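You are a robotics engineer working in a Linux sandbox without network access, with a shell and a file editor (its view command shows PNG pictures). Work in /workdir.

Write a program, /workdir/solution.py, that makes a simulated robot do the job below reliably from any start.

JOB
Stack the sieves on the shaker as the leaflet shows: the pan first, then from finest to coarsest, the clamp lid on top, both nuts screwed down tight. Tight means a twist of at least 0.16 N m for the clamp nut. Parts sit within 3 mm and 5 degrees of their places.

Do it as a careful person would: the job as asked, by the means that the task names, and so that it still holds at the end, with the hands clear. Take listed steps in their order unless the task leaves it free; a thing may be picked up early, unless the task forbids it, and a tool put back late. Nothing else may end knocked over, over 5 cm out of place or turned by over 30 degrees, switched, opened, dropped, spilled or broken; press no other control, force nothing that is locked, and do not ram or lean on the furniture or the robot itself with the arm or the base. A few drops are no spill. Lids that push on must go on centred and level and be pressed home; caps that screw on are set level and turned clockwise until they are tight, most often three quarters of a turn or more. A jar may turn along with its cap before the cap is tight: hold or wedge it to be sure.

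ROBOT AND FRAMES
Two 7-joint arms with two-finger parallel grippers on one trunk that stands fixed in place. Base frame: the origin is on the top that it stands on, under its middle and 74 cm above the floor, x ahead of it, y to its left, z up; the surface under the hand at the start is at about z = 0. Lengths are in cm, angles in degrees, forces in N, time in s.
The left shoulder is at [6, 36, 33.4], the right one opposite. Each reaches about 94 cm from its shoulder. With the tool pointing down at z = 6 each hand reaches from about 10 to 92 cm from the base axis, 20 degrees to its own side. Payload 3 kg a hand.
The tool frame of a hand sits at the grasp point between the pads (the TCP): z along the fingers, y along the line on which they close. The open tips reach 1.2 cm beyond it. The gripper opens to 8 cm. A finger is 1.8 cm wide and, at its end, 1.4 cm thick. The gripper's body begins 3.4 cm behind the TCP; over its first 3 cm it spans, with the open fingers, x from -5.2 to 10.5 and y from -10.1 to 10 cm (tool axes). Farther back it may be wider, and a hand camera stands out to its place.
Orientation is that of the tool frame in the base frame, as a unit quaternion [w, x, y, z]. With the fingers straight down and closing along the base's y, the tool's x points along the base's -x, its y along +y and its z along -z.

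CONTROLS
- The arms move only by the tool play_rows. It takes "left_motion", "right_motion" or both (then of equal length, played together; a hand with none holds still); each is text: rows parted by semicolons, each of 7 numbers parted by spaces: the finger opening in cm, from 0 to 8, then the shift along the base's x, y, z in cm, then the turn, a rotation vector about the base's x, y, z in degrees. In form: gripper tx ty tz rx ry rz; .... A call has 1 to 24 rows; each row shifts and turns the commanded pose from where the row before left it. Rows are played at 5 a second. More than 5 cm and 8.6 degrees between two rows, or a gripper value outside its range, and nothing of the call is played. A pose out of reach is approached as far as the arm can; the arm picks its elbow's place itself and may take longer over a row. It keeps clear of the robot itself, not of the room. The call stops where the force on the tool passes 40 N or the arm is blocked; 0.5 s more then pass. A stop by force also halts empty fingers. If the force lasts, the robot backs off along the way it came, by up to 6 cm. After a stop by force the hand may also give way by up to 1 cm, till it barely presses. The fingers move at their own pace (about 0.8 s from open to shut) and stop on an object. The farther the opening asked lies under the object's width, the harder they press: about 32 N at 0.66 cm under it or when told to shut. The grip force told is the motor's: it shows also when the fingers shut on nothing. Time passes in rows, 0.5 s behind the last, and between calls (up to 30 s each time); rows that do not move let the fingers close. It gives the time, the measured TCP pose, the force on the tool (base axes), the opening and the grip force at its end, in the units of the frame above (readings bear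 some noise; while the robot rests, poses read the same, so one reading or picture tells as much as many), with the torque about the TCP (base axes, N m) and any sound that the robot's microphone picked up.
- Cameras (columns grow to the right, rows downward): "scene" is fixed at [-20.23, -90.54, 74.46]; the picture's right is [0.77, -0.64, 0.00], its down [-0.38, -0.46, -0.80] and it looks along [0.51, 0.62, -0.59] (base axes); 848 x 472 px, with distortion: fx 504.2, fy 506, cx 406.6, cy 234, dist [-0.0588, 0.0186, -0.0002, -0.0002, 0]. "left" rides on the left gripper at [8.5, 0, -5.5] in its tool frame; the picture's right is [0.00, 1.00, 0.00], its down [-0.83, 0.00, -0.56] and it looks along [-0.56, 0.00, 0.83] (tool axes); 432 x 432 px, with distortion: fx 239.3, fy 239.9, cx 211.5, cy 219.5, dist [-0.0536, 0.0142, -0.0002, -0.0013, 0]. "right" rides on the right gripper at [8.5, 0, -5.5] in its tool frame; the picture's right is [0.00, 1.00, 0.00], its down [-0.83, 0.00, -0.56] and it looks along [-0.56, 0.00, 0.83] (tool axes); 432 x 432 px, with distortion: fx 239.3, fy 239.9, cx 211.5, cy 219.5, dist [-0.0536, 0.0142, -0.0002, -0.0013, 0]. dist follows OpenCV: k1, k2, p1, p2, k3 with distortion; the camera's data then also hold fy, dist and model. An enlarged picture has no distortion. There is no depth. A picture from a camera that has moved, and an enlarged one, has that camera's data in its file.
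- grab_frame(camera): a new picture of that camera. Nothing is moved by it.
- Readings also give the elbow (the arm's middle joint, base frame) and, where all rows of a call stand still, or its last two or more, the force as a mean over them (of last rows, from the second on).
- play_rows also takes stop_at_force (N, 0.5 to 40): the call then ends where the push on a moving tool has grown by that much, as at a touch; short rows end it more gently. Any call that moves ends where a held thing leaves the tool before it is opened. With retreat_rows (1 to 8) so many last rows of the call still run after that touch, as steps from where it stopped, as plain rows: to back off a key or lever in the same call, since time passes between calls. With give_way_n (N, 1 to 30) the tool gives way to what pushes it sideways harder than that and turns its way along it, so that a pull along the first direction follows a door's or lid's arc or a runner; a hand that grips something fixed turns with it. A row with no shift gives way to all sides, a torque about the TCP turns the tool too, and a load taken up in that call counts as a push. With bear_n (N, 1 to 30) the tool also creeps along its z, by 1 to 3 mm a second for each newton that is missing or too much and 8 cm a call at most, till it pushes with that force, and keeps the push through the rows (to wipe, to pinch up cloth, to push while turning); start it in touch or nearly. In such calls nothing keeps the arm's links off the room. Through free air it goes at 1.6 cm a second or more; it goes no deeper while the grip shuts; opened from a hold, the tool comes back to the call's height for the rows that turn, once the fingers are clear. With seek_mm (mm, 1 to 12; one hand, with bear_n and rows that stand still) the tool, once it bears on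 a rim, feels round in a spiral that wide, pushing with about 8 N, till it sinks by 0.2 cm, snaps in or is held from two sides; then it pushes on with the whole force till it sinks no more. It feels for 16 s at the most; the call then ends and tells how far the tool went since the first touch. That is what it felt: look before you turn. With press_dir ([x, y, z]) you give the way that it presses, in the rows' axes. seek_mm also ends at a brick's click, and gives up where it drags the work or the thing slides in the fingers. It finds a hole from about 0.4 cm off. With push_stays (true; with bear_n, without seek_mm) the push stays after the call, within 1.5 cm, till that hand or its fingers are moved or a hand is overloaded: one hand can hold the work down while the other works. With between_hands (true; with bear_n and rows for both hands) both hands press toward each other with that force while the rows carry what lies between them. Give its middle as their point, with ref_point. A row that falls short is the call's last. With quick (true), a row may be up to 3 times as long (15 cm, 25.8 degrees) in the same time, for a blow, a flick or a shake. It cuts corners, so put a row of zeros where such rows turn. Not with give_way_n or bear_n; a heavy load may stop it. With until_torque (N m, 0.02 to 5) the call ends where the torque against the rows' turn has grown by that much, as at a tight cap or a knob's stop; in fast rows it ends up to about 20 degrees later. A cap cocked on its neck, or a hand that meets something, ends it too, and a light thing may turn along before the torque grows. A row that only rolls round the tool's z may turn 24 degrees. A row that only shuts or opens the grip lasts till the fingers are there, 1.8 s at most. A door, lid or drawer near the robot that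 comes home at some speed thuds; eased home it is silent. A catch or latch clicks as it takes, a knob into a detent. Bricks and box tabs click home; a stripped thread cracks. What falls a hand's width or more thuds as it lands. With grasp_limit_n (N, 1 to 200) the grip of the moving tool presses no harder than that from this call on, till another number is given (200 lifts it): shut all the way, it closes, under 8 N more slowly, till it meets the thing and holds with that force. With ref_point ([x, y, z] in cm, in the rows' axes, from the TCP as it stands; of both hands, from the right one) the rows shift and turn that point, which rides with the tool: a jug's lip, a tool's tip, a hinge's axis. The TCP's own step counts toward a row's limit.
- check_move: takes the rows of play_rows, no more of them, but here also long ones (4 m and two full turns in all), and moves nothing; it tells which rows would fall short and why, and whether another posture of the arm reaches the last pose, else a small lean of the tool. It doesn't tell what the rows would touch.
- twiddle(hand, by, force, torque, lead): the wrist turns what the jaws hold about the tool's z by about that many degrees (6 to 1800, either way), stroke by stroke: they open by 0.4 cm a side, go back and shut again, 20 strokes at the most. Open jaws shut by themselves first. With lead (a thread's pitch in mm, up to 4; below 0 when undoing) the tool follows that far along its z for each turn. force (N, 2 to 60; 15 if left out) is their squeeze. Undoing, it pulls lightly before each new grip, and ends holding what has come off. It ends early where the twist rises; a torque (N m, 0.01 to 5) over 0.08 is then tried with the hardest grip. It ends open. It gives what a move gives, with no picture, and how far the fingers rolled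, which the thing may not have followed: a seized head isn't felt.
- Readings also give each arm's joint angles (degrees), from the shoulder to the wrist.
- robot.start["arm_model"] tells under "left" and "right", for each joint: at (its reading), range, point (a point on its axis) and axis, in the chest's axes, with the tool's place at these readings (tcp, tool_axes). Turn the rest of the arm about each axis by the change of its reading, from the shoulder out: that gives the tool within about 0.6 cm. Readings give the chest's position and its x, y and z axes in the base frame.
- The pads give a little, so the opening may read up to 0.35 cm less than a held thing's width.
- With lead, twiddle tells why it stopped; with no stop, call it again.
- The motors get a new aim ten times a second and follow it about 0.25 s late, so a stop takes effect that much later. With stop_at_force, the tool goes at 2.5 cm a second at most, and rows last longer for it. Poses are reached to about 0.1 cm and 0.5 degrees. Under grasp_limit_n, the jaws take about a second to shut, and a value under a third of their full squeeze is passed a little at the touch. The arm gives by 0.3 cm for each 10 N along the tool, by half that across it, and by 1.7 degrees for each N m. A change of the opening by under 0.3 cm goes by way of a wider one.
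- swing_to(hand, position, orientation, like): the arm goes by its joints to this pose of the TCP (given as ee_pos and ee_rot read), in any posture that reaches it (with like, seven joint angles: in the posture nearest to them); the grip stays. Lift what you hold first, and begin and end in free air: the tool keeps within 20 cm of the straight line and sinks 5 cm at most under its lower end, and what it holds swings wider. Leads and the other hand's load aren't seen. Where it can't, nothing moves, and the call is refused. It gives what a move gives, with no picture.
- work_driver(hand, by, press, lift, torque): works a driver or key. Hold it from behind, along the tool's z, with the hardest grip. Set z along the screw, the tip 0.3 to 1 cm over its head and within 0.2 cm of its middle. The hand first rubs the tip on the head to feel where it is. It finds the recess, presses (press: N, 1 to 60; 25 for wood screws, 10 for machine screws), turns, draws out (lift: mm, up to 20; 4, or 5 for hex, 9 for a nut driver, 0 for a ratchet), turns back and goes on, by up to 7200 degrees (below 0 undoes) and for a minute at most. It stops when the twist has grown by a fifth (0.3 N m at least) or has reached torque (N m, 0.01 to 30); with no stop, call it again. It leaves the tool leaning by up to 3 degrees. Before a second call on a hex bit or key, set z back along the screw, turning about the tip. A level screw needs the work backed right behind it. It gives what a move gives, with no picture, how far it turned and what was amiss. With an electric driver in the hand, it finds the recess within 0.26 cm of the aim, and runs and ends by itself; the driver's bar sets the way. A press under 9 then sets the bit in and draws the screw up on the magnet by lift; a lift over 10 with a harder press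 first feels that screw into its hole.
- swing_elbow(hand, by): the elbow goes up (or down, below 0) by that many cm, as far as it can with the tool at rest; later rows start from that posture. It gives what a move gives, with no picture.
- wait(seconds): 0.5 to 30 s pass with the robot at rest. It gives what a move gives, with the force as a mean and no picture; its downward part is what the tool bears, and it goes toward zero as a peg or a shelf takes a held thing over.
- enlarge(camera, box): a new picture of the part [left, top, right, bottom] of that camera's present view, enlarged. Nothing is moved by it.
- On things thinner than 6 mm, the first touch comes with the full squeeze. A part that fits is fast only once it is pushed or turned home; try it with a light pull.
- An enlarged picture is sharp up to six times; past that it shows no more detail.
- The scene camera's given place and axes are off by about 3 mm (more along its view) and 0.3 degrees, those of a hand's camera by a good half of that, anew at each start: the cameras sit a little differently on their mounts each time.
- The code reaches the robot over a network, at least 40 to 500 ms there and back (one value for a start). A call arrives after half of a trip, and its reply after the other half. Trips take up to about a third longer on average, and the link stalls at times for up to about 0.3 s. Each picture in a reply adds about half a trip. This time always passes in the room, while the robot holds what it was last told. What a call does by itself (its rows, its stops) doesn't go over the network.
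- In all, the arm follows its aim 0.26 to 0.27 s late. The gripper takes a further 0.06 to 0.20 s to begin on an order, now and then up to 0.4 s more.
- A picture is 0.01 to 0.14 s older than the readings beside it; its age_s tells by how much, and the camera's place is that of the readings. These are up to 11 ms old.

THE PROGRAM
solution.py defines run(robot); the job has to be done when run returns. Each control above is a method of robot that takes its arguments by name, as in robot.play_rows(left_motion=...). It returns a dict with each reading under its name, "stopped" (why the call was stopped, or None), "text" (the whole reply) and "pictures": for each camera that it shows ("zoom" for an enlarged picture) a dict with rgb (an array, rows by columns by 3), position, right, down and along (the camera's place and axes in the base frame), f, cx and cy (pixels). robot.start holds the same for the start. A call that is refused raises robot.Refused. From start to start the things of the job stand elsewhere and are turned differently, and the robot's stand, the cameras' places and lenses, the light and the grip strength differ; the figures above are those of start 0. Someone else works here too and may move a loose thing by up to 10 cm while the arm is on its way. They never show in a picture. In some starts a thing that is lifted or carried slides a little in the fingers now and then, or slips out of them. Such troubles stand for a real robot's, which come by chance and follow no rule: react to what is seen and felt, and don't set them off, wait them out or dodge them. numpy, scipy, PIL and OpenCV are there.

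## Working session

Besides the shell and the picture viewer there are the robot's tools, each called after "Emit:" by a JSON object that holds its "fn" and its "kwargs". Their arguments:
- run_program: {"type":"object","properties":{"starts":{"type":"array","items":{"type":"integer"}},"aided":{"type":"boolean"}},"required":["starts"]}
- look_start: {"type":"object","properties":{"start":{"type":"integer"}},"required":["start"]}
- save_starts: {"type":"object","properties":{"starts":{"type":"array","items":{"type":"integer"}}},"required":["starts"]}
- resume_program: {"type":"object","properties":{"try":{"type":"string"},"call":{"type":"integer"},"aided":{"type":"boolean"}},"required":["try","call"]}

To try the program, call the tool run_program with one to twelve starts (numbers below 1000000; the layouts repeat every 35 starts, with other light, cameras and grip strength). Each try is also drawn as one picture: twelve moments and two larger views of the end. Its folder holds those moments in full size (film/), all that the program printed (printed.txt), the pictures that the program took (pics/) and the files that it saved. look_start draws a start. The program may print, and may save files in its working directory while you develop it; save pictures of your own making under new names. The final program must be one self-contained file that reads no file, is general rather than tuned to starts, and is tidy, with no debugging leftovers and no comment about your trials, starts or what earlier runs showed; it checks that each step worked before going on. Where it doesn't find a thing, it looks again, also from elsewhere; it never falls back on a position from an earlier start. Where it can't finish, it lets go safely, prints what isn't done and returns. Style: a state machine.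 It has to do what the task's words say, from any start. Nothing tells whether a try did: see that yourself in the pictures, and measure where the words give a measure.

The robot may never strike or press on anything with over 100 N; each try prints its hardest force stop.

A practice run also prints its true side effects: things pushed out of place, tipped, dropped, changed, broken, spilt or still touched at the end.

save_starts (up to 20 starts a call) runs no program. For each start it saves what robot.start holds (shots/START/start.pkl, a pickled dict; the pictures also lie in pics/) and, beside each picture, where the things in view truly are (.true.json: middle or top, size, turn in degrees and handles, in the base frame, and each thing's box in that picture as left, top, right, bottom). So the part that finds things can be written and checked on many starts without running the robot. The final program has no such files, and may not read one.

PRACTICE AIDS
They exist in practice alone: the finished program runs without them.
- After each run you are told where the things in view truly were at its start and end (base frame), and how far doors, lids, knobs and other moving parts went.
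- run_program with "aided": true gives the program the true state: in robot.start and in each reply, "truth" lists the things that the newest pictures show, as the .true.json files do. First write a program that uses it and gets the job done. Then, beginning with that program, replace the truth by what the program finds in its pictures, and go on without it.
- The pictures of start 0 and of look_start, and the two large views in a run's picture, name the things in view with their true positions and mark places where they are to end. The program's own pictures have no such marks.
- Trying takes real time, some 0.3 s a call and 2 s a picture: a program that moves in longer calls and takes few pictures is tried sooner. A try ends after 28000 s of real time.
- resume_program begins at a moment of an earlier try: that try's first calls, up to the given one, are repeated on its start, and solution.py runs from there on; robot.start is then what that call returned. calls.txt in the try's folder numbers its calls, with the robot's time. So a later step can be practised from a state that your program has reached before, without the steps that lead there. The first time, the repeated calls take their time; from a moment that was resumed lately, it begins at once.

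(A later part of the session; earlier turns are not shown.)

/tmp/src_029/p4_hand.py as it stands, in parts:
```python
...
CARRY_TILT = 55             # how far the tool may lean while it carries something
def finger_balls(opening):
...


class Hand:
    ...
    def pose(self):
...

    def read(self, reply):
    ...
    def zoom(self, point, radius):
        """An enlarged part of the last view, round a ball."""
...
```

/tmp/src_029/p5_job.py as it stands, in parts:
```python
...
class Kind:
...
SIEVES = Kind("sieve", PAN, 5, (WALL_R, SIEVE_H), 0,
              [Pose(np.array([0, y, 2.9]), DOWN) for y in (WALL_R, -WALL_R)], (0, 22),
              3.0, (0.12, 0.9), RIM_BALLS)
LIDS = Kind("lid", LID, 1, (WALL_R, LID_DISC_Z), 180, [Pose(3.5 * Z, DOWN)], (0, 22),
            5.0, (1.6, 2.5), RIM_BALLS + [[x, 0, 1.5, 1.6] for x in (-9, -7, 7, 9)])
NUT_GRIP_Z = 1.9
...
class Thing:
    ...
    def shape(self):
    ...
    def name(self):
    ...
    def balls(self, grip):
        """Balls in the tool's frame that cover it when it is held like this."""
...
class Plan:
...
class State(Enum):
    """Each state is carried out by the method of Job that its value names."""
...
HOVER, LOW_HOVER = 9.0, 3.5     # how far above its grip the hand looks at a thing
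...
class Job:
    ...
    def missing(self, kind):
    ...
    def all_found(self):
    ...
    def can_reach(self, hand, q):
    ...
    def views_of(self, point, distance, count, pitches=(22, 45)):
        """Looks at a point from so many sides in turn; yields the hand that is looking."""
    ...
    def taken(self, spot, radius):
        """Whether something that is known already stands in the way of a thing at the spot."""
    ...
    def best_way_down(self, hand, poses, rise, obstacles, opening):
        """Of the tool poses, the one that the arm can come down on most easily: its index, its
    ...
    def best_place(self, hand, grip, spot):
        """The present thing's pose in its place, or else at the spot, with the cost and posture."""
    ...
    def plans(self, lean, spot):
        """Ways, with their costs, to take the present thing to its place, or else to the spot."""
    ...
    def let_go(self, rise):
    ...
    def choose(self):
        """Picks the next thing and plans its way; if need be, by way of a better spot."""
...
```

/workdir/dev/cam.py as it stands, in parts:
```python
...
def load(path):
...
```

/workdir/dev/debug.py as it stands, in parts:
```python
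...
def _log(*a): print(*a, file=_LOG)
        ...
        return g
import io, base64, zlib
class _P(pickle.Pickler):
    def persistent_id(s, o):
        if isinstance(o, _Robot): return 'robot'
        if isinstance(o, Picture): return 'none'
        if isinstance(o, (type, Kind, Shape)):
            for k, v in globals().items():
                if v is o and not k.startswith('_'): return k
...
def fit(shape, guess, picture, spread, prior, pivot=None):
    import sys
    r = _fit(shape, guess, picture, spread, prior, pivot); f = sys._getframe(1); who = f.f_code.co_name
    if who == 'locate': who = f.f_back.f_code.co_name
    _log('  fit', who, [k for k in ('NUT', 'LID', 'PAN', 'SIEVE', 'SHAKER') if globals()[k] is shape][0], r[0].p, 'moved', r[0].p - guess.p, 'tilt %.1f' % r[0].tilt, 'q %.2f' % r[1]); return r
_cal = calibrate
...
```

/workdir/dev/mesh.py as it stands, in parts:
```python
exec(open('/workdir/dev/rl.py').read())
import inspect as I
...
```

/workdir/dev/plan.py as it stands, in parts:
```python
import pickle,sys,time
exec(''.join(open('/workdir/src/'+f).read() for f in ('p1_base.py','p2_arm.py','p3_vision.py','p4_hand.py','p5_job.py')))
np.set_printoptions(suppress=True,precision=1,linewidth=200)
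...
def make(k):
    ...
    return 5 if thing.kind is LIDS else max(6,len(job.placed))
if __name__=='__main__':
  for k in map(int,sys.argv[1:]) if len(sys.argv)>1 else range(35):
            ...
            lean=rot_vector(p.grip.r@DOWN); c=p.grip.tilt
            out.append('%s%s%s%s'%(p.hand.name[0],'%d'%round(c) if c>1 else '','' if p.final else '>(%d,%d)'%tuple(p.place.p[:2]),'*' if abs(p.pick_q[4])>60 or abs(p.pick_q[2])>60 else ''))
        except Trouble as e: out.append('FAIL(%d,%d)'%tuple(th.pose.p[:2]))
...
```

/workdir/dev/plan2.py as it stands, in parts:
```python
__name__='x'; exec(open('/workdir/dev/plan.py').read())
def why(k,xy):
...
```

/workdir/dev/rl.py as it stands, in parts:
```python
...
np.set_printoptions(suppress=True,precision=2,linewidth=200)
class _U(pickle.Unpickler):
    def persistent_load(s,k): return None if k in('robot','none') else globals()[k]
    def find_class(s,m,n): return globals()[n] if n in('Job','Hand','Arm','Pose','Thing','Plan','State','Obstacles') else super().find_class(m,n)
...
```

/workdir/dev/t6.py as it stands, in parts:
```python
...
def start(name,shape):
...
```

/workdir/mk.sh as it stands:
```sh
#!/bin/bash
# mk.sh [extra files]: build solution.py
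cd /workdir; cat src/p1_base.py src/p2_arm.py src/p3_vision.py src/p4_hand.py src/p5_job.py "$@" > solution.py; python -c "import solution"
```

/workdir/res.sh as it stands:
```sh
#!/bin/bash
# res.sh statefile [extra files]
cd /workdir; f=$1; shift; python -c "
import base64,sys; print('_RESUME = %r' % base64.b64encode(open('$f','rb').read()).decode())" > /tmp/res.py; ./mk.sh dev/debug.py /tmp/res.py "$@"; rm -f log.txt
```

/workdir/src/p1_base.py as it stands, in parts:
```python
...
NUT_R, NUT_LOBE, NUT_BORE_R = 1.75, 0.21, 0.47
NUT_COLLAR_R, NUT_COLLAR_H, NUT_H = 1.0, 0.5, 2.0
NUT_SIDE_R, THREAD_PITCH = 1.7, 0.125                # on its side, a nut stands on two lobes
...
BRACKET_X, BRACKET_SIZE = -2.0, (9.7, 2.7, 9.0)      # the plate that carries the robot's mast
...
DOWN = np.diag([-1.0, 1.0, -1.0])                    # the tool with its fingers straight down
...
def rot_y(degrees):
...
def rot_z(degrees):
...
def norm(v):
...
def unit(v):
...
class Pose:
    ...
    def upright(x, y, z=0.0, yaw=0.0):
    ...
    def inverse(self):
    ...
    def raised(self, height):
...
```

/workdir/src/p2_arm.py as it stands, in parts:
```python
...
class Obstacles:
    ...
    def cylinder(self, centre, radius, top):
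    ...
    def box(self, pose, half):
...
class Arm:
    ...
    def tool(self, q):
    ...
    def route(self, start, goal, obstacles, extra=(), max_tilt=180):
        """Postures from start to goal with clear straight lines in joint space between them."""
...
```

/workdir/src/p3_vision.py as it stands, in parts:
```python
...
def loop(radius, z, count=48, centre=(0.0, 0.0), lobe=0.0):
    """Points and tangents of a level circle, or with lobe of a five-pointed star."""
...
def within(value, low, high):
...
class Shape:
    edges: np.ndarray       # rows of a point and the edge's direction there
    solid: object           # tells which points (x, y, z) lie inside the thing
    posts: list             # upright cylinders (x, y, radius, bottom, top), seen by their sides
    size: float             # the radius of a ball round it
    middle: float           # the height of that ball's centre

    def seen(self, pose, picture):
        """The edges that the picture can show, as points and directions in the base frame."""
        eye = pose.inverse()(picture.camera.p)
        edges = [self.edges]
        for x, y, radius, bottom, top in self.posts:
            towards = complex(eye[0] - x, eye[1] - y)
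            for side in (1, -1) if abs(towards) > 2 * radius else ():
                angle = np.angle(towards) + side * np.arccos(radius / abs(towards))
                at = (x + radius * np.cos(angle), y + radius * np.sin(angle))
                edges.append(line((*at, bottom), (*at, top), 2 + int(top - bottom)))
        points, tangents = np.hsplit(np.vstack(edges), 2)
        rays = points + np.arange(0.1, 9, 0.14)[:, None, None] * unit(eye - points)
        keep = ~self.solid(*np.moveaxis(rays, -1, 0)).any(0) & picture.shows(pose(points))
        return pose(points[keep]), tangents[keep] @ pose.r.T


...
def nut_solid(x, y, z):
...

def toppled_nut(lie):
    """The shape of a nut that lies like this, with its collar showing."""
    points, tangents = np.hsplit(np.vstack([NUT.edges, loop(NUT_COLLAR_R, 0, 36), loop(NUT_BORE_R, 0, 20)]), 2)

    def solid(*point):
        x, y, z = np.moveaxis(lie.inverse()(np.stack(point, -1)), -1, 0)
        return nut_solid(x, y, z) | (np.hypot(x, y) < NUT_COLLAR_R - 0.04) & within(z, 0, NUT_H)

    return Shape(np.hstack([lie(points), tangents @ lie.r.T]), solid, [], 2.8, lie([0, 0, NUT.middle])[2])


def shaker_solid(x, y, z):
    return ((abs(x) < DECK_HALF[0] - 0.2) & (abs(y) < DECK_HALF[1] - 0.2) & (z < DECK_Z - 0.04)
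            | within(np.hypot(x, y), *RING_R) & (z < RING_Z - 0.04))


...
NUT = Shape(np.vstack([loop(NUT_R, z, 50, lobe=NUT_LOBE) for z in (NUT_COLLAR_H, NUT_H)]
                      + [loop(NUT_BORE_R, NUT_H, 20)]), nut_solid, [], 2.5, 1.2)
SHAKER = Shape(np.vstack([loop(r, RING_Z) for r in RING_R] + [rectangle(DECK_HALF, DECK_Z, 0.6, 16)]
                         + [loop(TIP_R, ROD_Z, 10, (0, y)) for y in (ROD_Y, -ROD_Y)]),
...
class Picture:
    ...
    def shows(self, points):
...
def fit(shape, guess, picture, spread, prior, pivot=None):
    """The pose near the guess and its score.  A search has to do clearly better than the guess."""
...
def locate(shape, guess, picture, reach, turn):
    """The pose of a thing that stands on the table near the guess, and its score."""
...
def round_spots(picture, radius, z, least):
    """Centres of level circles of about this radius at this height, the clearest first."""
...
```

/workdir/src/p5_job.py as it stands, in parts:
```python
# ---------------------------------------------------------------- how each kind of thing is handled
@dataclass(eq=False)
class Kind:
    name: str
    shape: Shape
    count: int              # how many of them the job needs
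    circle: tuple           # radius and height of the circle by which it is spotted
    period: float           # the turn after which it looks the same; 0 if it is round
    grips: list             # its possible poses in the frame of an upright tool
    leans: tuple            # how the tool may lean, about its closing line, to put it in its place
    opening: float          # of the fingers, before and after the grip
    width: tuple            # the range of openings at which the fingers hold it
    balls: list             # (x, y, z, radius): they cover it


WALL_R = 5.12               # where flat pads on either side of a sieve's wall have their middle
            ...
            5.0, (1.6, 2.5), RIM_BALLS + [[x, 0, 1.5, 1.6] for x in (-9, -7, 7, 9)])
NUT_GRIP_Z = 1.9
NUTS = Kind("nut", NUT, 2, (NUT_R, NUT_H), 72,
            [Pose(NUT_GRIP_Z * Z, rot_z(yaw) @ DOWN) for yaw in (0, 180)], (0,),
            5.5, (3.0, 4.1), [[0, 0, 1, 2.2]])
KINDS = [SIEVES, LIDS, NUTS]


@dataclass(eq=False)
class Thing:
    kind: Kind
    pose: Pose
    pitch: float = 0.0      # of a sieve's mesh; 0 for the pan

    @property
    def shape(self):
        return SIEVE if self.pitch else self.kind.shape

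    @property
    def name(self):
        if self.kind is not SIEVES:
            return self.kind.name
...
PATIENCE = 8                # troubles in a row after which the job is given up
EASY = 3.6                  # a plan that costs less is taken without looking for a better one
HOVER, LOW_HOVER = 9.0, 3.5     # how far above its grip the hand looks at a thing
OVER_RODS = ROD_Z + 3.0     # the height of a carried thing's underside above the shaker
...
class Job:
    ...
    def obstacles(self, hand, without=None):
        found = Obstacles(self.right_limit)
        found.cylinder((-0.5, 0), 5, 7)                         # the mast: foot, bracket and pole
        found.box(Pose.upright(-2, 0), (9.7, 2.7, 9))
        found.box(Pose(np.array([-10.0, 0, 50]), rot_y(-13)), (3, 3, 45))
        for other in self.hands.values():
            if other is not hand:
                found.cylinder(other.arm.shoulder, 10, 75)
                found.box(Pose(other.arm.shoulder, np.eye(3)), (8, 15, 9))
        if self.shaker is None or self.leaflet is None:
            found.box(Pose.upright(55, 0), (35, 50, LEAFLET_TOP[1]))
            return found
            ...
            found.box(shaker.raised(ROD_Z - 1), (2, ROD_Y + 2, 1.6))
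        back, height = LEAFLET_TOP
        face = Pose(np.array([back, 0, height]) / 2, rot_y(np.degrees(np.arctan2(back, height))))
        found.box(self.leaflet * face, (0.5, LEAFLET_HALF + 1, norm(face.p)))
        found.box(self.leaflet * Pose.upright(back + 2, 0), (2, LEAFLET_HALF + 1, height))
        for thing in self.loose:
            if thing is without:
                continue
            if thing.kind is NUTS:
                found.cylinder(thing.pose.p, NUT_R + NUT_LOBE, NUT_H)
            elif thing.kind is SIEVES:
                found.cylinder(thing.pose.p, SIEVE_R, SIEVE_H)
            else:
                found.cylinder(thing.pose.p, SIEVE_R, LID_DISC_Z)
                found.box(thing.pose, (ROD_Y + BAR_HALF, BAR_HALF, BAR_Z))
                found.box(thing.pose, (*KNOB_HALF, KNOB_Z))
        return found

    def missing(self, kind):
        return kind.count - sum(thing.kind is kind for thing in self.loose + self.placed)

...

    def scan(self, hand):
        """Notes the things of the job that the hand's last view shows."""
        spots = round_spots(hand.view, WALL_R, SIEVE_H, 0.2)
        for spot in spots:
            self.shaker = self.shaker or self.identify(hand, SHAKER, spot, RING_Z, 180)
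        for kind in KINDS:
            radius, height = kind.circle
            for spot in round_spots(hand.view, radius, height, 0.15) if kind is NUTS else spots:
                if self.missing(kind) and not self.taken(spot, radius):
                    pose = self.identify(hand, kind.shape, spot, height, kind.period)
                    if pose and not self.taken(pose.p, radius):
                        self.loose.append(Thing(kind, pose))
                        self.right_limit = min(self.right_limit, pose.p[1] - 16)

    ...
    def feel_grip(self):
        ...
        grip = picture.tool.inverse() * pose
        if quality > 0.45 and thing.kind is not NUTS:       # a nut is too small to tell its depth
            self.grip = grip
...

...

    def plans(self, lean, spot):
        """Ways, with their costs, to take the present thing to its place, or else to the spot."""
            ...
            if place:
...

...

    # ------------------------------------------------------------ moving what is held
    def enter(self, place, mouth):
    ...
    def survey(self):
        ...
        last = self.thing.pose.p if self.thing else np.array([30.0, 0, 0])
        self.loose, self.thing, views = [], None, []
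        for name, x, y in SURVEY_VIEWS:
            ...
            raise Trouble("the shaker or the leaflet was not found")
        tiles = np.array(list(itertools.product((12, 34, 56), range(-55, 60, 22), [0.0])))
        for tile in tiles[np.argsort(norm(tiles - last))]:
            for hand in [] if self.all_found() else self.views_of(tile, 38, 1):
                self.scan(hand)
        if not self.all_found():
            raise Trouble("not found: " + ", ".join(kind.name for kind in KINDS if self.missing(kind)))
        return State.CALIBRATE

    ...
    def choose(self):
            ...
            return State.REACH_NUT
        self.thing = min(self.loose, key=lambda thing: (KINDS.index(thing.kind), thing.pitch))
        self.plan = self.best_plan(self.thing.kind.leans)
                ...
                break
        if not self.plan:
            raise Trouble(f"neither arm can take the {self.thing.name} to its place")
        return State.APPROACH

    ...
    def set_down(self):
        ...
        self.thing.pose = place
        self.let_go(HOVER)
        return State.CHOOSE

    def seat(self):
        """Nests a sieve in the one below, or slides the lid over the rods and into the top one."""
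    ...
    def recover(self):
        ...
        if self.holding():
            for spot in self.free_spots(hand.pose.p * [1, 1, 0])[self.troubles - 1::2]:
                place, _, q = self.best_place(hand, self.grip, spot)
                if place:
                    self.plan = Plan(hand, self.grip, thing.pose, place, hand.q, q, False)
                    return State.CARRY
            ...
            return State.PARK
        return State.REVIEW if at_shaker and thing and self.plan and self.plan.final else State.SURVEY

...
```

View /workdir/v.png

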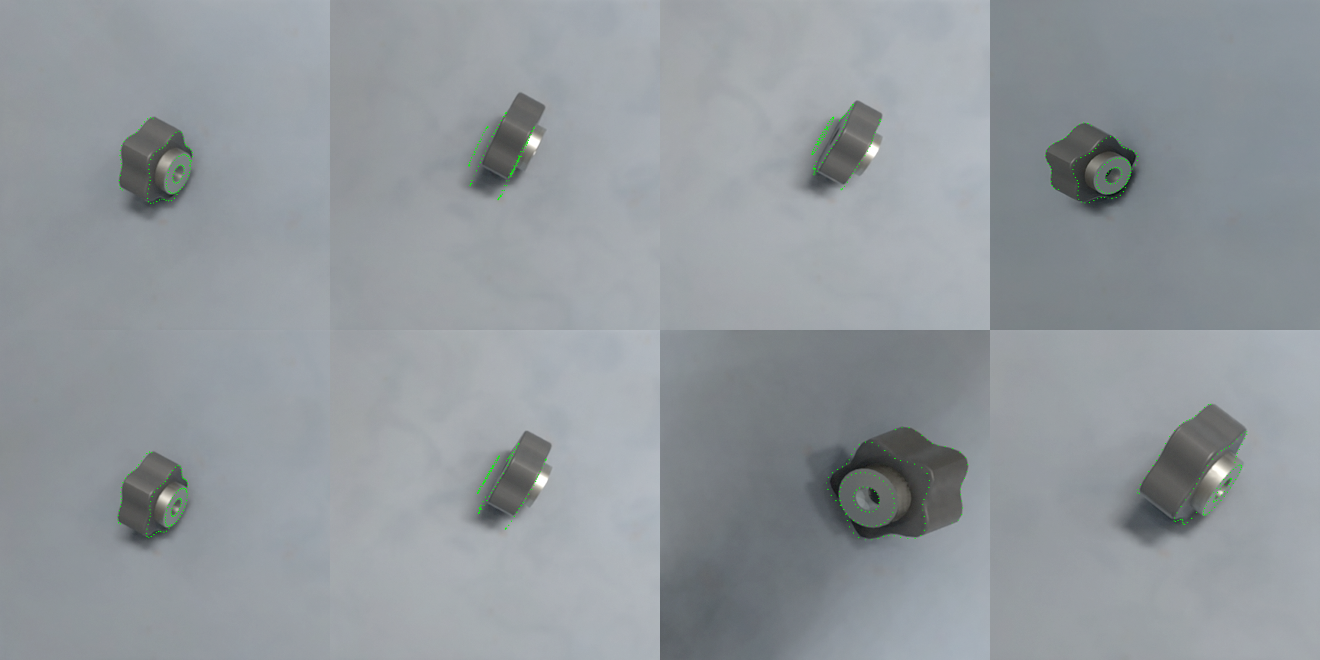

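```bash
cd /workdir && cat > dev/ed.py <<'E'
def sub(f,a,b,n=1):
    s=open(f).read(); assert s.count(a)>=1,(f,a); open(f,'w').write(s.replace(a,b) if n==0 else s.replace(a,b,n))
def cut(f,a,b,new):
    s=open(f).read(); i=s.index(a); j=s.index(b,i); open(f,'w').write(s[:i]+new+s[j:])
B,A,V,H,J=['/workdir/src/'+f for f in ('p1_base.py','p2_arm.py','p3_vision.py','p4_hand.py','p5_job.py')]
E
python - <<'E'
exec(open('dev/ed.py').read())
cut(V,"def toppled_nut(lie):","def shaker_solid",'''def collared_nut_solid(x, y, z):
    return nut_solid(x, y, z) | (np.hypot(x, y) < NUT_COLLAR_R - 0.04) & within(z, 0, NUT_H)


''')
sub(V,"""    middle: float           # the height of that ball's centre
""","""    middle: float           # the height of that ball's centre
    lie: Pose = None        # how it lies, if it has fallen over
""")
sub(V,"""        eye = pose.inverse()(picture.camera.p)
""","""        pose = pose * self.lie if self.lie else pose
        eye = pose.inverse()(picture.camera.p)
""")
sub(V,"""SHAKER = Shape(""","""NUT_ON_SIDE = Shape(np.vstack([NUT.edges, loop(NUT_COLLAR_R, 0, 36), loop(NUT_BORE_R, 0, 20)]),
                    collared_nut_solid, [], 2.8, NUT_SIDE_R,
                    Pose(np.array([1.25, 0, NUT_SIDE_R]), rot_y(-90)))
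NUT_ON_HEAD = replace(NUT_ON_SIDE, middle=1.0, lie=Pose(NUT_H * Z, rot_y(180)))
SHAKER = Shape(""")
sub(J,"""    balls: list             # (x, y, z, radius): they cover it
""","""    balls: list             # (x, y, z, radius): they cover it
    righting: Pose = None   # if it has fallen over: the pose in which to let it go on the table
""")
cut(J,"NUT_GRIP_Z = 1.9","@dataclass(eq=False)\nclass Thing",'''NUT_GRIP_Z = 1.9
NUTS = Kind("nut", NUT, 2, (NUT_R, NUT_H), 72,
            [Pose(NUT_GRIP_Z * Z, rot_z(yaw) @ DOWN) for yaw in (0, 18, 180, 198)], (0,),
            5.5, (3.0, 4.1), [[0, 0, 1.2, 2.3]])
KINDS = [SIEVES, LIDS, NUTS]


def fallen_nuts(shape, period, hold):
    """A nut that lies like this is taken by a leaning tool and let go nearly a quarter turn on."""
    turned = Pose(np.zeros(3), rot_y(75))
    lowest = (turned * shape.lie)(shape.edges[:, :3])[:, 2].min()
    return replace(NUTS, shape=shape, period=period, leans=(45, -30), righting=turned.raised(-lowest),
                   grips=[Pose(np.array(hold), rot_z(yaw) @ DOWN) for yaw in (0, 180)])


NUT_LIES = [NUTS, fallen_nuts(NUT_ON_SIDE, 360, (-0.3, 0, 2.2)),
            fallen_nuts(NUT_ON_HEAD, 72, (-0.4, 0, 1.8))]


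''')
sub(J,"EASY = 3.6                  # a plan that costs less is taken without looking for a better one\n","DETOUR_LEANS = (0, 22, -20, 35, 45)\n")
sub(J,"found.box(Pose.upright(-2, 0), (9.7, 2.7, 9))","found.box(Pose.upright(BRACKET_X, 0), BRACKET_SIZE)")
sub(J,"""            if thing.kind is NUTS:
                found.cylinder(thing.pose.p, NUT_R + NUT_LOBE, NUT_H)""","""            if thing.kind in NUT_LIES:
                found.cylinder(thing.pose.p, NUT_R + NUT_LOBE, 2 * thing.shape.middle)""")
sub(J,"sum(thing.kind is kind for thing","sum(thing.kind.name == kind.name for thing")
sub(J,"""    def scan(self, hand):
        \"\"\"Notes the things of the job that the hand's last view shows.\"\"\"
""",'''    def find_fallen_nut(self, hand):
        """A nut that has been in the fingers may lie any way up, near where it was."""
        spots = [spot for spot in round_spots(hand.view, NUT_R, NUT_H, 0.15)
                 if norm(spot - self.thing.pose.p) < 30 and not self.taken(spot, NUT_R)]
        for spot in spots[:2]:
            picture = hand.zoom(spot, 4.5)
            (pose, quality), kind = max((
                (locate(kind.shape, Pose.upright(*spot[:2], 0, yaw), picture, 1.8, 36), kind)
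                for kind in NUT_LIES for yaw in range(0, kind.period, 72)), key=lambda fit: fit[0][1])
            axis = (pose * kind.shape.lie).r[:, 2] if kind.shape.lie else Z
            edge_on = abs(axis @ unit(picture.camera.p - pose.p)) < 0.3
            if quality > 0.55 and not edge_on and self.missing(NUTS) and not self.taken(pose.p, NUT_R):
                self.loose.append(Thing(kind, pose))

    def scan(self, hand):
        """Notes the things of the job that the hand's last view shows."""
        if self.thing and self.thing.kind in NUT_LIES and self.missing(NUTS):
            self.find_fallen_nut(hand)
''')
sub(J,"""        if thing.kind is NUTS:
            picture = hand.zoom(plan.pick""","""        if thing.kind in NUT_LIES:
            picture = hand.zoom(plan.pick""")
sub(J,"if quality > 0.45 and thing.kind is not NUTS:       #","if quality > 0.45 and thing.kind not in NUT_LIES:   #")
cut(J,"    def plans(self, lean, spot):","    # ------------------------------------------------------------ moving what is held",'''    def holds(self, leans):
        """Ways to take hold of the present thing: cost, hand, grip, its pose and the posture."""
        thing, kind = self.thing, self.thing.kind
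        picks = [thing.pose.turned(yaw) for yaw in np.arange(0, 360, kind.period or 15)]
        for hand, grip, lean in itertools.product(self.hands.values(), kind.grips, leans):
            grip = Pose(np.zeros(3), rot_y(-lean)) * grip
            index, cost, q = self.best_way_down(
                hand, [pose * grip.inverse() for pose in picks], HOVER,
                self.obstacles(hand, without=thing), kind.opening)
            if index is not None:
                yield cost + 0.3 * (hand is not self.hand) + abs(lean) / 30, hand, grip, picks[index], q

    def best_plan(self, leans, spots=(None,)):
        """The cheapest way to take the present thing to its place, or else to one of the spots."""
        holds = list(self.holds(leans))
        for spot in spots:
            options = []
            for cost, hand, grip, pick, pick_q in holds:
                place, place_cost, place_q = self.best_place(hand, grip, spot)
                if place:
                    plan = Plan(hand, grip, pick, place, pick_q, place_q, spot is None)
                    options.append((cost + place_cost, plan))
            for _, plan in sorted(options, key=lambda option: option[0])[:8]:
                extra = [*finger_balls(0), *self.thing.balls(plan.grip)]
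                obstacles = self.obstacles(plan.hand, without=self.thing)
                way = plan.hand.arm.route(plan.pick_q, plan.place_q, obstacles, extra, CARRY_TILT)
                if way is not None and self.can_reach(plan.hand, plan.pick_q):
                    return plan
        return None

    def free_spots(self, point):
        """Some spots on the table with room for the present thing; roomy and near ones first."""
        spots = np.array(list(itertools.product(range(20, 52, 4), range(-40, 44, 4), [0.0])))
        room = np.min([self.obstacles(hand, without=self.thing).room(spots + z * Z)
                       for hand in self.hands.values() for z in (1, 10, 20)], 0) - self.thing.shape.size
        order = np.argsort(norm(spots - point) - 3 * np.minimum(room, 10))
        return [Pose.upright(*spots[i]) for i in order if room[i] > 1.5][self.troubles % 3::3][:8]

''')
sub(J,"""        self.loose, self.thing, views = [], None, []""","""        self.loose, self.plan, views = [], None, []""")
sub(J,"""        tiles = np.array(list(itertools.product((12, 34, 56), range(-55, 60, 22), [0.0])))
        for tile in tiles[np.argsort(norm(tiles - last))]:
            for hand in [] if self.all_found() else self.views_of(tile, 38, 1):
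                self.scan(hand)
""","""        tiles = np.array(list(itertools.product((12, 34, 56), range(-55, 60, 22), [0.0])))
        closer = itertools.chain(self.views_of(last, 38, 3), *(
            self.views_of(tile, 38, 1) for tile in tiles[np.argsort(norm(tiles - last))]))
        while not self.all_found() and (hand := next(closer, None)):
            self.scan(hand)
""")
cut(J,"        self.thing = min(self.loose, key","        if not self.plan:\n            raise",'''        order = [kind.name for kind in KINDS]
        self.thing = min(self.loose, key=lambda thing: (order.index(thing.kind.name), thing.pitch))
        kind, spots = self.thing.kind, self.free_spots(self.thing.pose.p)
        if kind.righting:
            self.plan = self.best_plan(kind.leans, [spot * kind.righting for spot in spots])
        else:
            self.plan = self.best_plan(kind.leans)
        self.plan = self.plan or self.best_plan(DETOUR_LEANS, spots)
''')
sub(J,"""        self.let_go(HOVER)
        return State.CHOOSE
""","""        self.let_go(HOVER)
        self.troubles += 1
        return State.SURVEY if place.tilt > 1 else State.CHOOSE
""")
sub(J,"for spot in self.free_spots(hand.pose.p * [1, 1, 0])[self.troubles - 1::2]:","for spot in [*self.free_spots(hand.pose.p * [1, 1, 0]), self.plan.pick]:")
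sub(J,"Plan(hand, self.grip, thing.pose, place, hand.q, q, False)","Plan(hand, self.grip, self.plan.pick, place, hand.q, q, False)")
sub(J,"at_shaker and thing and self.plan and","at_shaker and self.plan and")
s=open('dev/debug.py').read()
s=s.replace("[k for k in ('NUT', 'LID',","[k for k in ('NUT_ON_SIDE', 'NUT_ON_HEAD', 'NUT', 'LID',").replace("'q %.2f' % r[1]); return r","'yaw %.0f q %.2f' % (r[0].yaw, r[1])); return r")
s=s.replace("""        if isinstance(o, (type, Kind, Shape)):""","""        if isinstance(o, Kind) and o in NUT_LIES[1:]: return '_LIE%d' % NUT_LIES.index(o)
        if isinstance(o, (type, Kind, Shape)):""").replace("import io, base64, zlib","import io, base64, zlib\n_LIE1, _LIE2 = NUT_LIES[1:]")
s=s.replace("    _log('  fit', who,","    if who != '<genexpr>' or r[1] > 0.45: _log('  fit', who,")
open('dev/debug.py','w').write(s)
s=open('dev/rl.py').read().replace("class _U(","_LIE1,_LIE2=NUT_LIES[1:]\nclass _U("); open('dev/rl.py','w').write(s)
E
./mk.sh && time python dev/plan.py 0 1 2 11 25 26
```

```text
0 l r r r22 l r r
1 l l* l r l l22 r r
2 l l* r r22 r22 l* r* r35>(44,-20)
11 l l* r r22 l l* l l22>(44,4)
25 l22 l* r r l22 l r l35>(28,-20)
26 l l22 r r l22 l r* r*
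real	1m2.038s
user	1m1.556s
sys	0m0.132s
```

```bash
cd /workdir && sed -i "s/'\*' if abs(p.pick_q\[4\])>60 or abs(p.pick_q\[2\])>60 else ''/'*%d' % p.pick_q[5] if p.pick_q[5]<3 else ''/" dev/plan.py && cat > /tmp/t.py <<'E'
import sys; sys.argv=sys.argv[:1]
src=open('/workdir/dev/plan.py').read(); exec(src[:src.index("if __name__")])
rng=np.random.default_rng(0)
def one(job,th):
    job.loose=[th]; job.placed=[th]*7; t=time.time()
    try:
        job.choose(); p=job.plan
        return '%s lean%d->%d %s q%s %.0fs'%(p.hand.name[0],(p.pick*p.grip.inverse()).tilt,(p.place*p.grip.inverse()).tilt,'final' if p.final else 'to %s tilt%d'%(p.place.p[:2].round(),p.place.tilt),p.pick_q.round(),time.time()-t)
    except Trouble as e: return 'FAIL'
job=make(25)
for i in range(6):
    P=Pose.upright(7.1+rng.normal()*.15,-4.7+rng.normal()*.15,0,-177+rng.normal()*3); print(P.p,one(job,Thing(NUTS,P)))
job=make(28)
for i in range(12):
    P=Pose.upright(rng.uniform(15,55),rng.uniform(-45,-12),0,rng.uniform(0,360)); print(P.p,'%.0f'%P.yaw,1+i%2,one(job,Thing(NUT_LIES[1+i%2],P)),flush=True)
E
python /tmp/t.py & python dev/plan.py 1 2 11 25 26 > /tmp/p.txt; wait; cat /tmp/p.txt
```

```text
[ 7.1 -4.7  0. ] l lean35->35 to [ 28. -20.] tilt0 q[ 76.  16.   5. 134.  19.  62.  19.] 1s
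[ 7.1 -4.8  0. ] l lean35->35 to [ 28. -20.] tilt0 q[ 75.  16.   7. 133.  18.  62.  19.] 1s
[ 7.3 -4.6  0. ] l lean35->35 to [ 28. -20.] tilt0 q[ 82.  16.   0. 133.  18.  64.  16.] 1s
[ 6.9 -4.8  0. ] r lean35->35 to [ 28. -20.] tilt0 q[ 96.  -7.  -5. 167. 139.  17.  22.] 1s
[ 6.8 -4.7  0. ] r lean45->45 to [ 28. -20.] tilt0 q[-22.  35.  90. 163. 140.   7. -23.] 1s
[ 7.  -4.8  0. ] l lean35->35 to [ 28. -20.] tilt0 q[ 85.  16.  -3. 133.  20.  64.  16.] 1s
[ 27.  -31.1   0. ] 10 1 r lean45->45 to [ 28. -32.] tilt0 q[-63.   0.  75. 159.   1.  66.   1.] 2s
[ 20.  -22.9   0. ] -127 2 r lean45->30 to [ 28. -24.] tilt75 q[ 52.  -2.  -6. 164.  -5.  64.  -2.] 1s
[ 39.6 -32.3   0. ] -1 1 r lean29->45 to [ 40. -32.] tilt75 q[115.  28. -84. 163. 138.  15. -98.] 0s
[ 54.2 -22.4   0. ] -126 2 r lean29->45 to [ 48. -32.] tilt75 q[ -18.   18.   28.  137.   46.   30. -122.] 0s
[ 42.5 -32.2   0. ] 49 1 r lean29->45 to [ 44. -32.] tilt75 q[ -87.   15.   94.  160.   97.    5. -140.] 0s
[ 43.9 -27.7   0. ] 112 2 r lean29->45 to [ 44. -28.] tilt75 q[  12.   14.   -1.  136.    4.   60. -176.] 1s
[ 34.4 -15.6   0. ] -24 1 r lean29->45 to [ 36. -16.] tilt75 q[ 123.   44.  -80.  145. -137.  -21. -146.] 1s
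[ 29.3 -26.1   0. ] 116 2 r lean29->45 to [ 28. -28.] tilt75 q[  38.   -4.  -19.  162.    6.   52. -173.] 1s
[ 38.8 -33.8   0. ] 141 1 r lean29->45 to [ 40. -32.] tilt75 q[ -20.    3.   16.  152.   20.   52. -161.] 0s
[ 50.6 -37.5   0. ] -136 2 r lean29->45 to [ 48. -36.] tilt75 q[  -4.   20.   -2.  126.   13.   63. -167.] 0s
[ 18.4 -17.5   0. ] -77 1 r lean29->45 to [ 24. -16.] tilt75 q[  66.  -12.    0.  171.  -23.   49. -197.] 0s
[ 24.6 -16.1   0. ] 21 2 r lean29->45 to [ 24. -16.] tilt75 q[  27.   -6.   10.  165.   34.   46. -158.] 1s
1 l l*-24 l r l l22 r r
2 l l*-23 r r22 r22 l r r35>(44,-20)
11 l l*-24 r r22 l l l l22>(44,4)
25 l22 l*-24 r r l22 l r l35>(28,-20)
26 l l22 r r l22 l r*-24 r
```

```bash
cd /workdir && for r in 028_start11 029_start21 029_start16 029_start15; do echo $r; awk '/^CARRY/{n++} n==2&&/#/{print} /^SEAT/{if(n==2)exit}' runs/$r/log.txt | sed 's/F\[.*w0/ /; s/, /,/g' | cut -c1-120; done; python -c "
import pickle; print(pickle.load(open('shots/0/start.pkl','rb'))['arm_model']['left']['range'])"
cat > /tmp/x.py <<'E'
def _resumed(job, state):
    h=job.hand
    def sw(q,like=True):
        q=np.array(q,float); pose=h.arm.tool(q); x,y,z,w=Rotation.from_matrix(pose.r).as_quat()
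        try: h.read(job.robot.swing_to(hand=h.name,position=pose.p.tolist(),orientation=[w,x,y,z],**({'like':q.tolist()} if like else {}))); return True
        except job.robot.Refused: return False
    a=np.array([27,1,-93,159,-142,-27,64.]); b=np.array([45,-18,2,143,1,55,-53.])
    sw(a)
    for t in np.arange(0.05,1.01,0.05): sw(a+t*(b-a))
E
./res.sh runs/029_start25/st_0190_carry.pkl /tmp/x.py
```

```text
028_start11
   #310 454s swing_to l  p[41.52,34.21,11.77]  .28 q[66,9,-75,154,-120,-9,45] 
   #311 456s swing_to l  p[50.64,27.54,16.5]  .28 q[61,0,-56,151,-87,10,17] 
   #312 458s swing_to l  p[52.91,20.81,23.14]  .28 q[54,-7,-35,146,-58,28,-6] 
   #313 459s swing_to l  p[47.58,12.94,29.64]  .28 q[49,-14,-16,142,-28,46,-30] 
   #314 461s swing_to l  p[35.07,4.04,35.87]  .28 q[45,-21,2,137,1,64,-53] 
   #315 462s swing_to l  p[35.11,4.13,29.83]  .28 q[45,-18,2,143,1,55,-53] 
029_start21
   #162 230s play_rows l {'stop_at_force': 15} p[43.37,53.3,15.95]  .27 q[-122,15,104,167,38,-17,73] 
   #163 235s swing_to l  p[52.09,27.6,24.58]  .27 q[-21,-14,31,150,57,29,-28] 
   #164 238s swing_to l  p[39.96,14.13,29.79]  .27 q[30,-23,2,148,1,55,-68] 
029_start16
   #181 229s swing_to l  p[29.21,62.53,11.46]  .46 q[-110,8,74,156,114,-9,-124] 
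   #182 231s swing_to l  p[46.16,54.96,15.77]  .46 q[-79,0,61,152,84,9,-108] 
   #183 233s swing_to l  p[53.69,36.97,22.36]  .46 q[-38,-9,37,149,56,27,-95] 
   #184 235s swing_to l  p[49.02,20.77,29.22]  .46 q[-4,-17,20,145,28,46,-81] 
   #185 237s swing_to l  p[40.18,14.02,35.8]  .46 q[31,-26,2,141,1,65,-68] 
   #186 238s swing_to l  p[40.19,14.09,29.84]  .46 q[31,-22,2,147,1,55,-68] 
029_start15
   #227 272s swing_to l  p[37.68,51.89,11.99]  .44 q[40,6,-79,155,-119,-7,26] 
   #228 273s swing_to l  p[50.29,46.79,16.85]  .44 q[37,0,-57,150,-89,10,3] 
   #229 275s swing_to l  p[55.41,37.35,23.42]  .44 q[40,-8,-40,146,-59,29,-18] 
   #230 276s swing_to l  p[52.24,24.06,29.8]  .44 q[36,-14,-17,141,-29,46,-40] 
   #231 278s swing_to l  p[40.1,9.08,35.81]  .44 q[37,-21,1,137,1,64,-62] 
   #232 279s swing_to l  p[40.09,9.1,29.84]  .44 q[37,-17,2,142,1,55,-62] 
[[-164.0, 164.0], [-99.0, 99.0], [-164.0, 164.0], [6.0, 174.0], [-164.0, 164.0], [-33.0, 179.0], [-209.0, 119.0]]
```

Emit:
{"fn": "resume_program", "kwargs": {"try": "029_start25", "call": 190}}

```text
start 25: the program ran to its end; ended at 252 s after 21 calls; force stops 0; side effects: sieve is still touched; picture: runs/032_start25/film.png
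truly, at the start (base frame, cm): sieve pan middle [14.7, -20.4, 1.9], turned 5.0 degrees; finest sieve middle [18.5, 49.8, 1.9], turned -61.0 degrees; fine sieve middle [35.7, -19.2, 1.9], turned -95.0 degrees; coarse sieve middle [23.0, 28.2, 1.9], turned 152.0 degrees; coarsest sieve middle [28.2, -34.6, 1.9], turned 173.0 degrees; clamp lid middle [41.3, 45.0, 2.1], turned 104.0 degrees; clamp nut middle [50.6, -24.0, 1.0], turned -144.0 degrees; clamp nut middle [7.1, -4.7, 1.0], turned -177.0 degrees; leaflet middle [60.0, 2.3, 13.3], turned -92.0 degrees
truly, at the end (base frame, cm): sieve pan middle [29.9, 5.0, 7.2], turned -76.0 degrees; finest sieve middle [30.3, 5.2, 29.0], turned -144.0 degrees; fine sieve middle [35.7, -19.2, 1.9], turned -95.0 degrees; coarse sieve middle [23.0, 28.2, 1.9], turned 152.0 degrees; coarsest sieve middle [28.2, -34.6, 1.9], turned 173.0 degrees; clamp lid middle [41.3, 45.0, 2.1], turned 104.0 degrees; clamp nut middle [50.6, -24.0, 1.0], turned -144.0 degrees; clamp nut middle [7.1, -4.7, 1.0], turned -177.0 degrees; leaflet middle [60.0, 2.3, 13.3], turned -92.0 degrees
```

```bash
cd /workdir && sed 's/F\[.*w0/ /; s/, /,/g' runs/032_start25/log.txt | cut -c1-130
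```

```text
   #191 233s swing_to l  p[24.45,52.11,13.59]  .46 q[28,1,-94,159,-142,-27,64] 
   #192 234s swing_to l  p[28.5,52.38,13.64]  .46 q[30,0,-90,158,-134,-23,57] 
   #193 235s swing_to l  p[32.53,52.3,14.01]  .46 q[33,-1,-88,157,-129,-19,54] 
   #194 236s swing_to l  p[36.3,51.86,14.51]  .46 q[37,-3,-85,156,-124,-14,50] 
   #195 237s swing_to l  p[39.84,51.08,15.28]  .46 q[40,-3,-83,154,-120,-10,48] 
   #196 238s swing_to l  p[43.17,49.86,16.21]  .46 q[33,-4,-71,155,-105,-6,34] 
   #197 239s swing_to l  p[46.06,48.31,17.35]  .46 q[31,-5,-64,155,-97,-2,26] 
   #198 240s swing_to l  p[48.64,46.45,18.44]  .46 q[33,-6,-60,154,-91,2,22] 
   #199 241s swing_to l  p[50.67,44.24,19.56]  .46 q[31,-6,-52,153,-83,6,16] 
   #200 242s swing_to l  p[52.35,41.75,20.79]  .46 q[34,-8,-49,152,-77,10,11] 
   #201 243s swing_to l  p[53.55,39.0,21.83]  .46 q[37,-8,-46,151,-70,14,5] 
   #202 244s swing_to l  p[54.25,36.06,23.0]  .46 q[35,-9,-39,150,-64,18,0] 
   #203 245s swing_to l  p[54.32,32.74,23.97]  .46 q[39,-10,-37,149,-56,22,-6] 
   #204 246s swing_to l  p[53.95,29.35,24.97]  .46 q[38,-11,-30,149,-49,26,-12] 
   #205 247s swing_to l  p[53.0,25.83,25.76]  .46 q[42,-12,-28,148,-43,30,-17] 
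   #206 248s swing_to l  p[51.55,22.14,26.69]  .46 q[42,-13,-23,147,-35,35,-24] 
   #207 249s swing_to l  p[49.4,18.51,27.34]  .46 q[40,-14,-16,146,-27,38,-30] 
   #208 250s swing_to l  p[46.81,14.73,28.06]  .46 q[44,-15,-14,145,-21,43,-35] 
   #209 250s swing_to l  p[43.51,11.11,28.72]  .46 q[44,-16,-8,145,-14,47,-41] 
   #210 252s swing_to l  p[39.71,7.62,29.35]  .46 q[44,-17,-3,144,-6,51,-47] 
   #211 252s swing_to l  p[35.31,4.42,30.02]  .46 q[44,-18,3,143,1,55,-53] 
```

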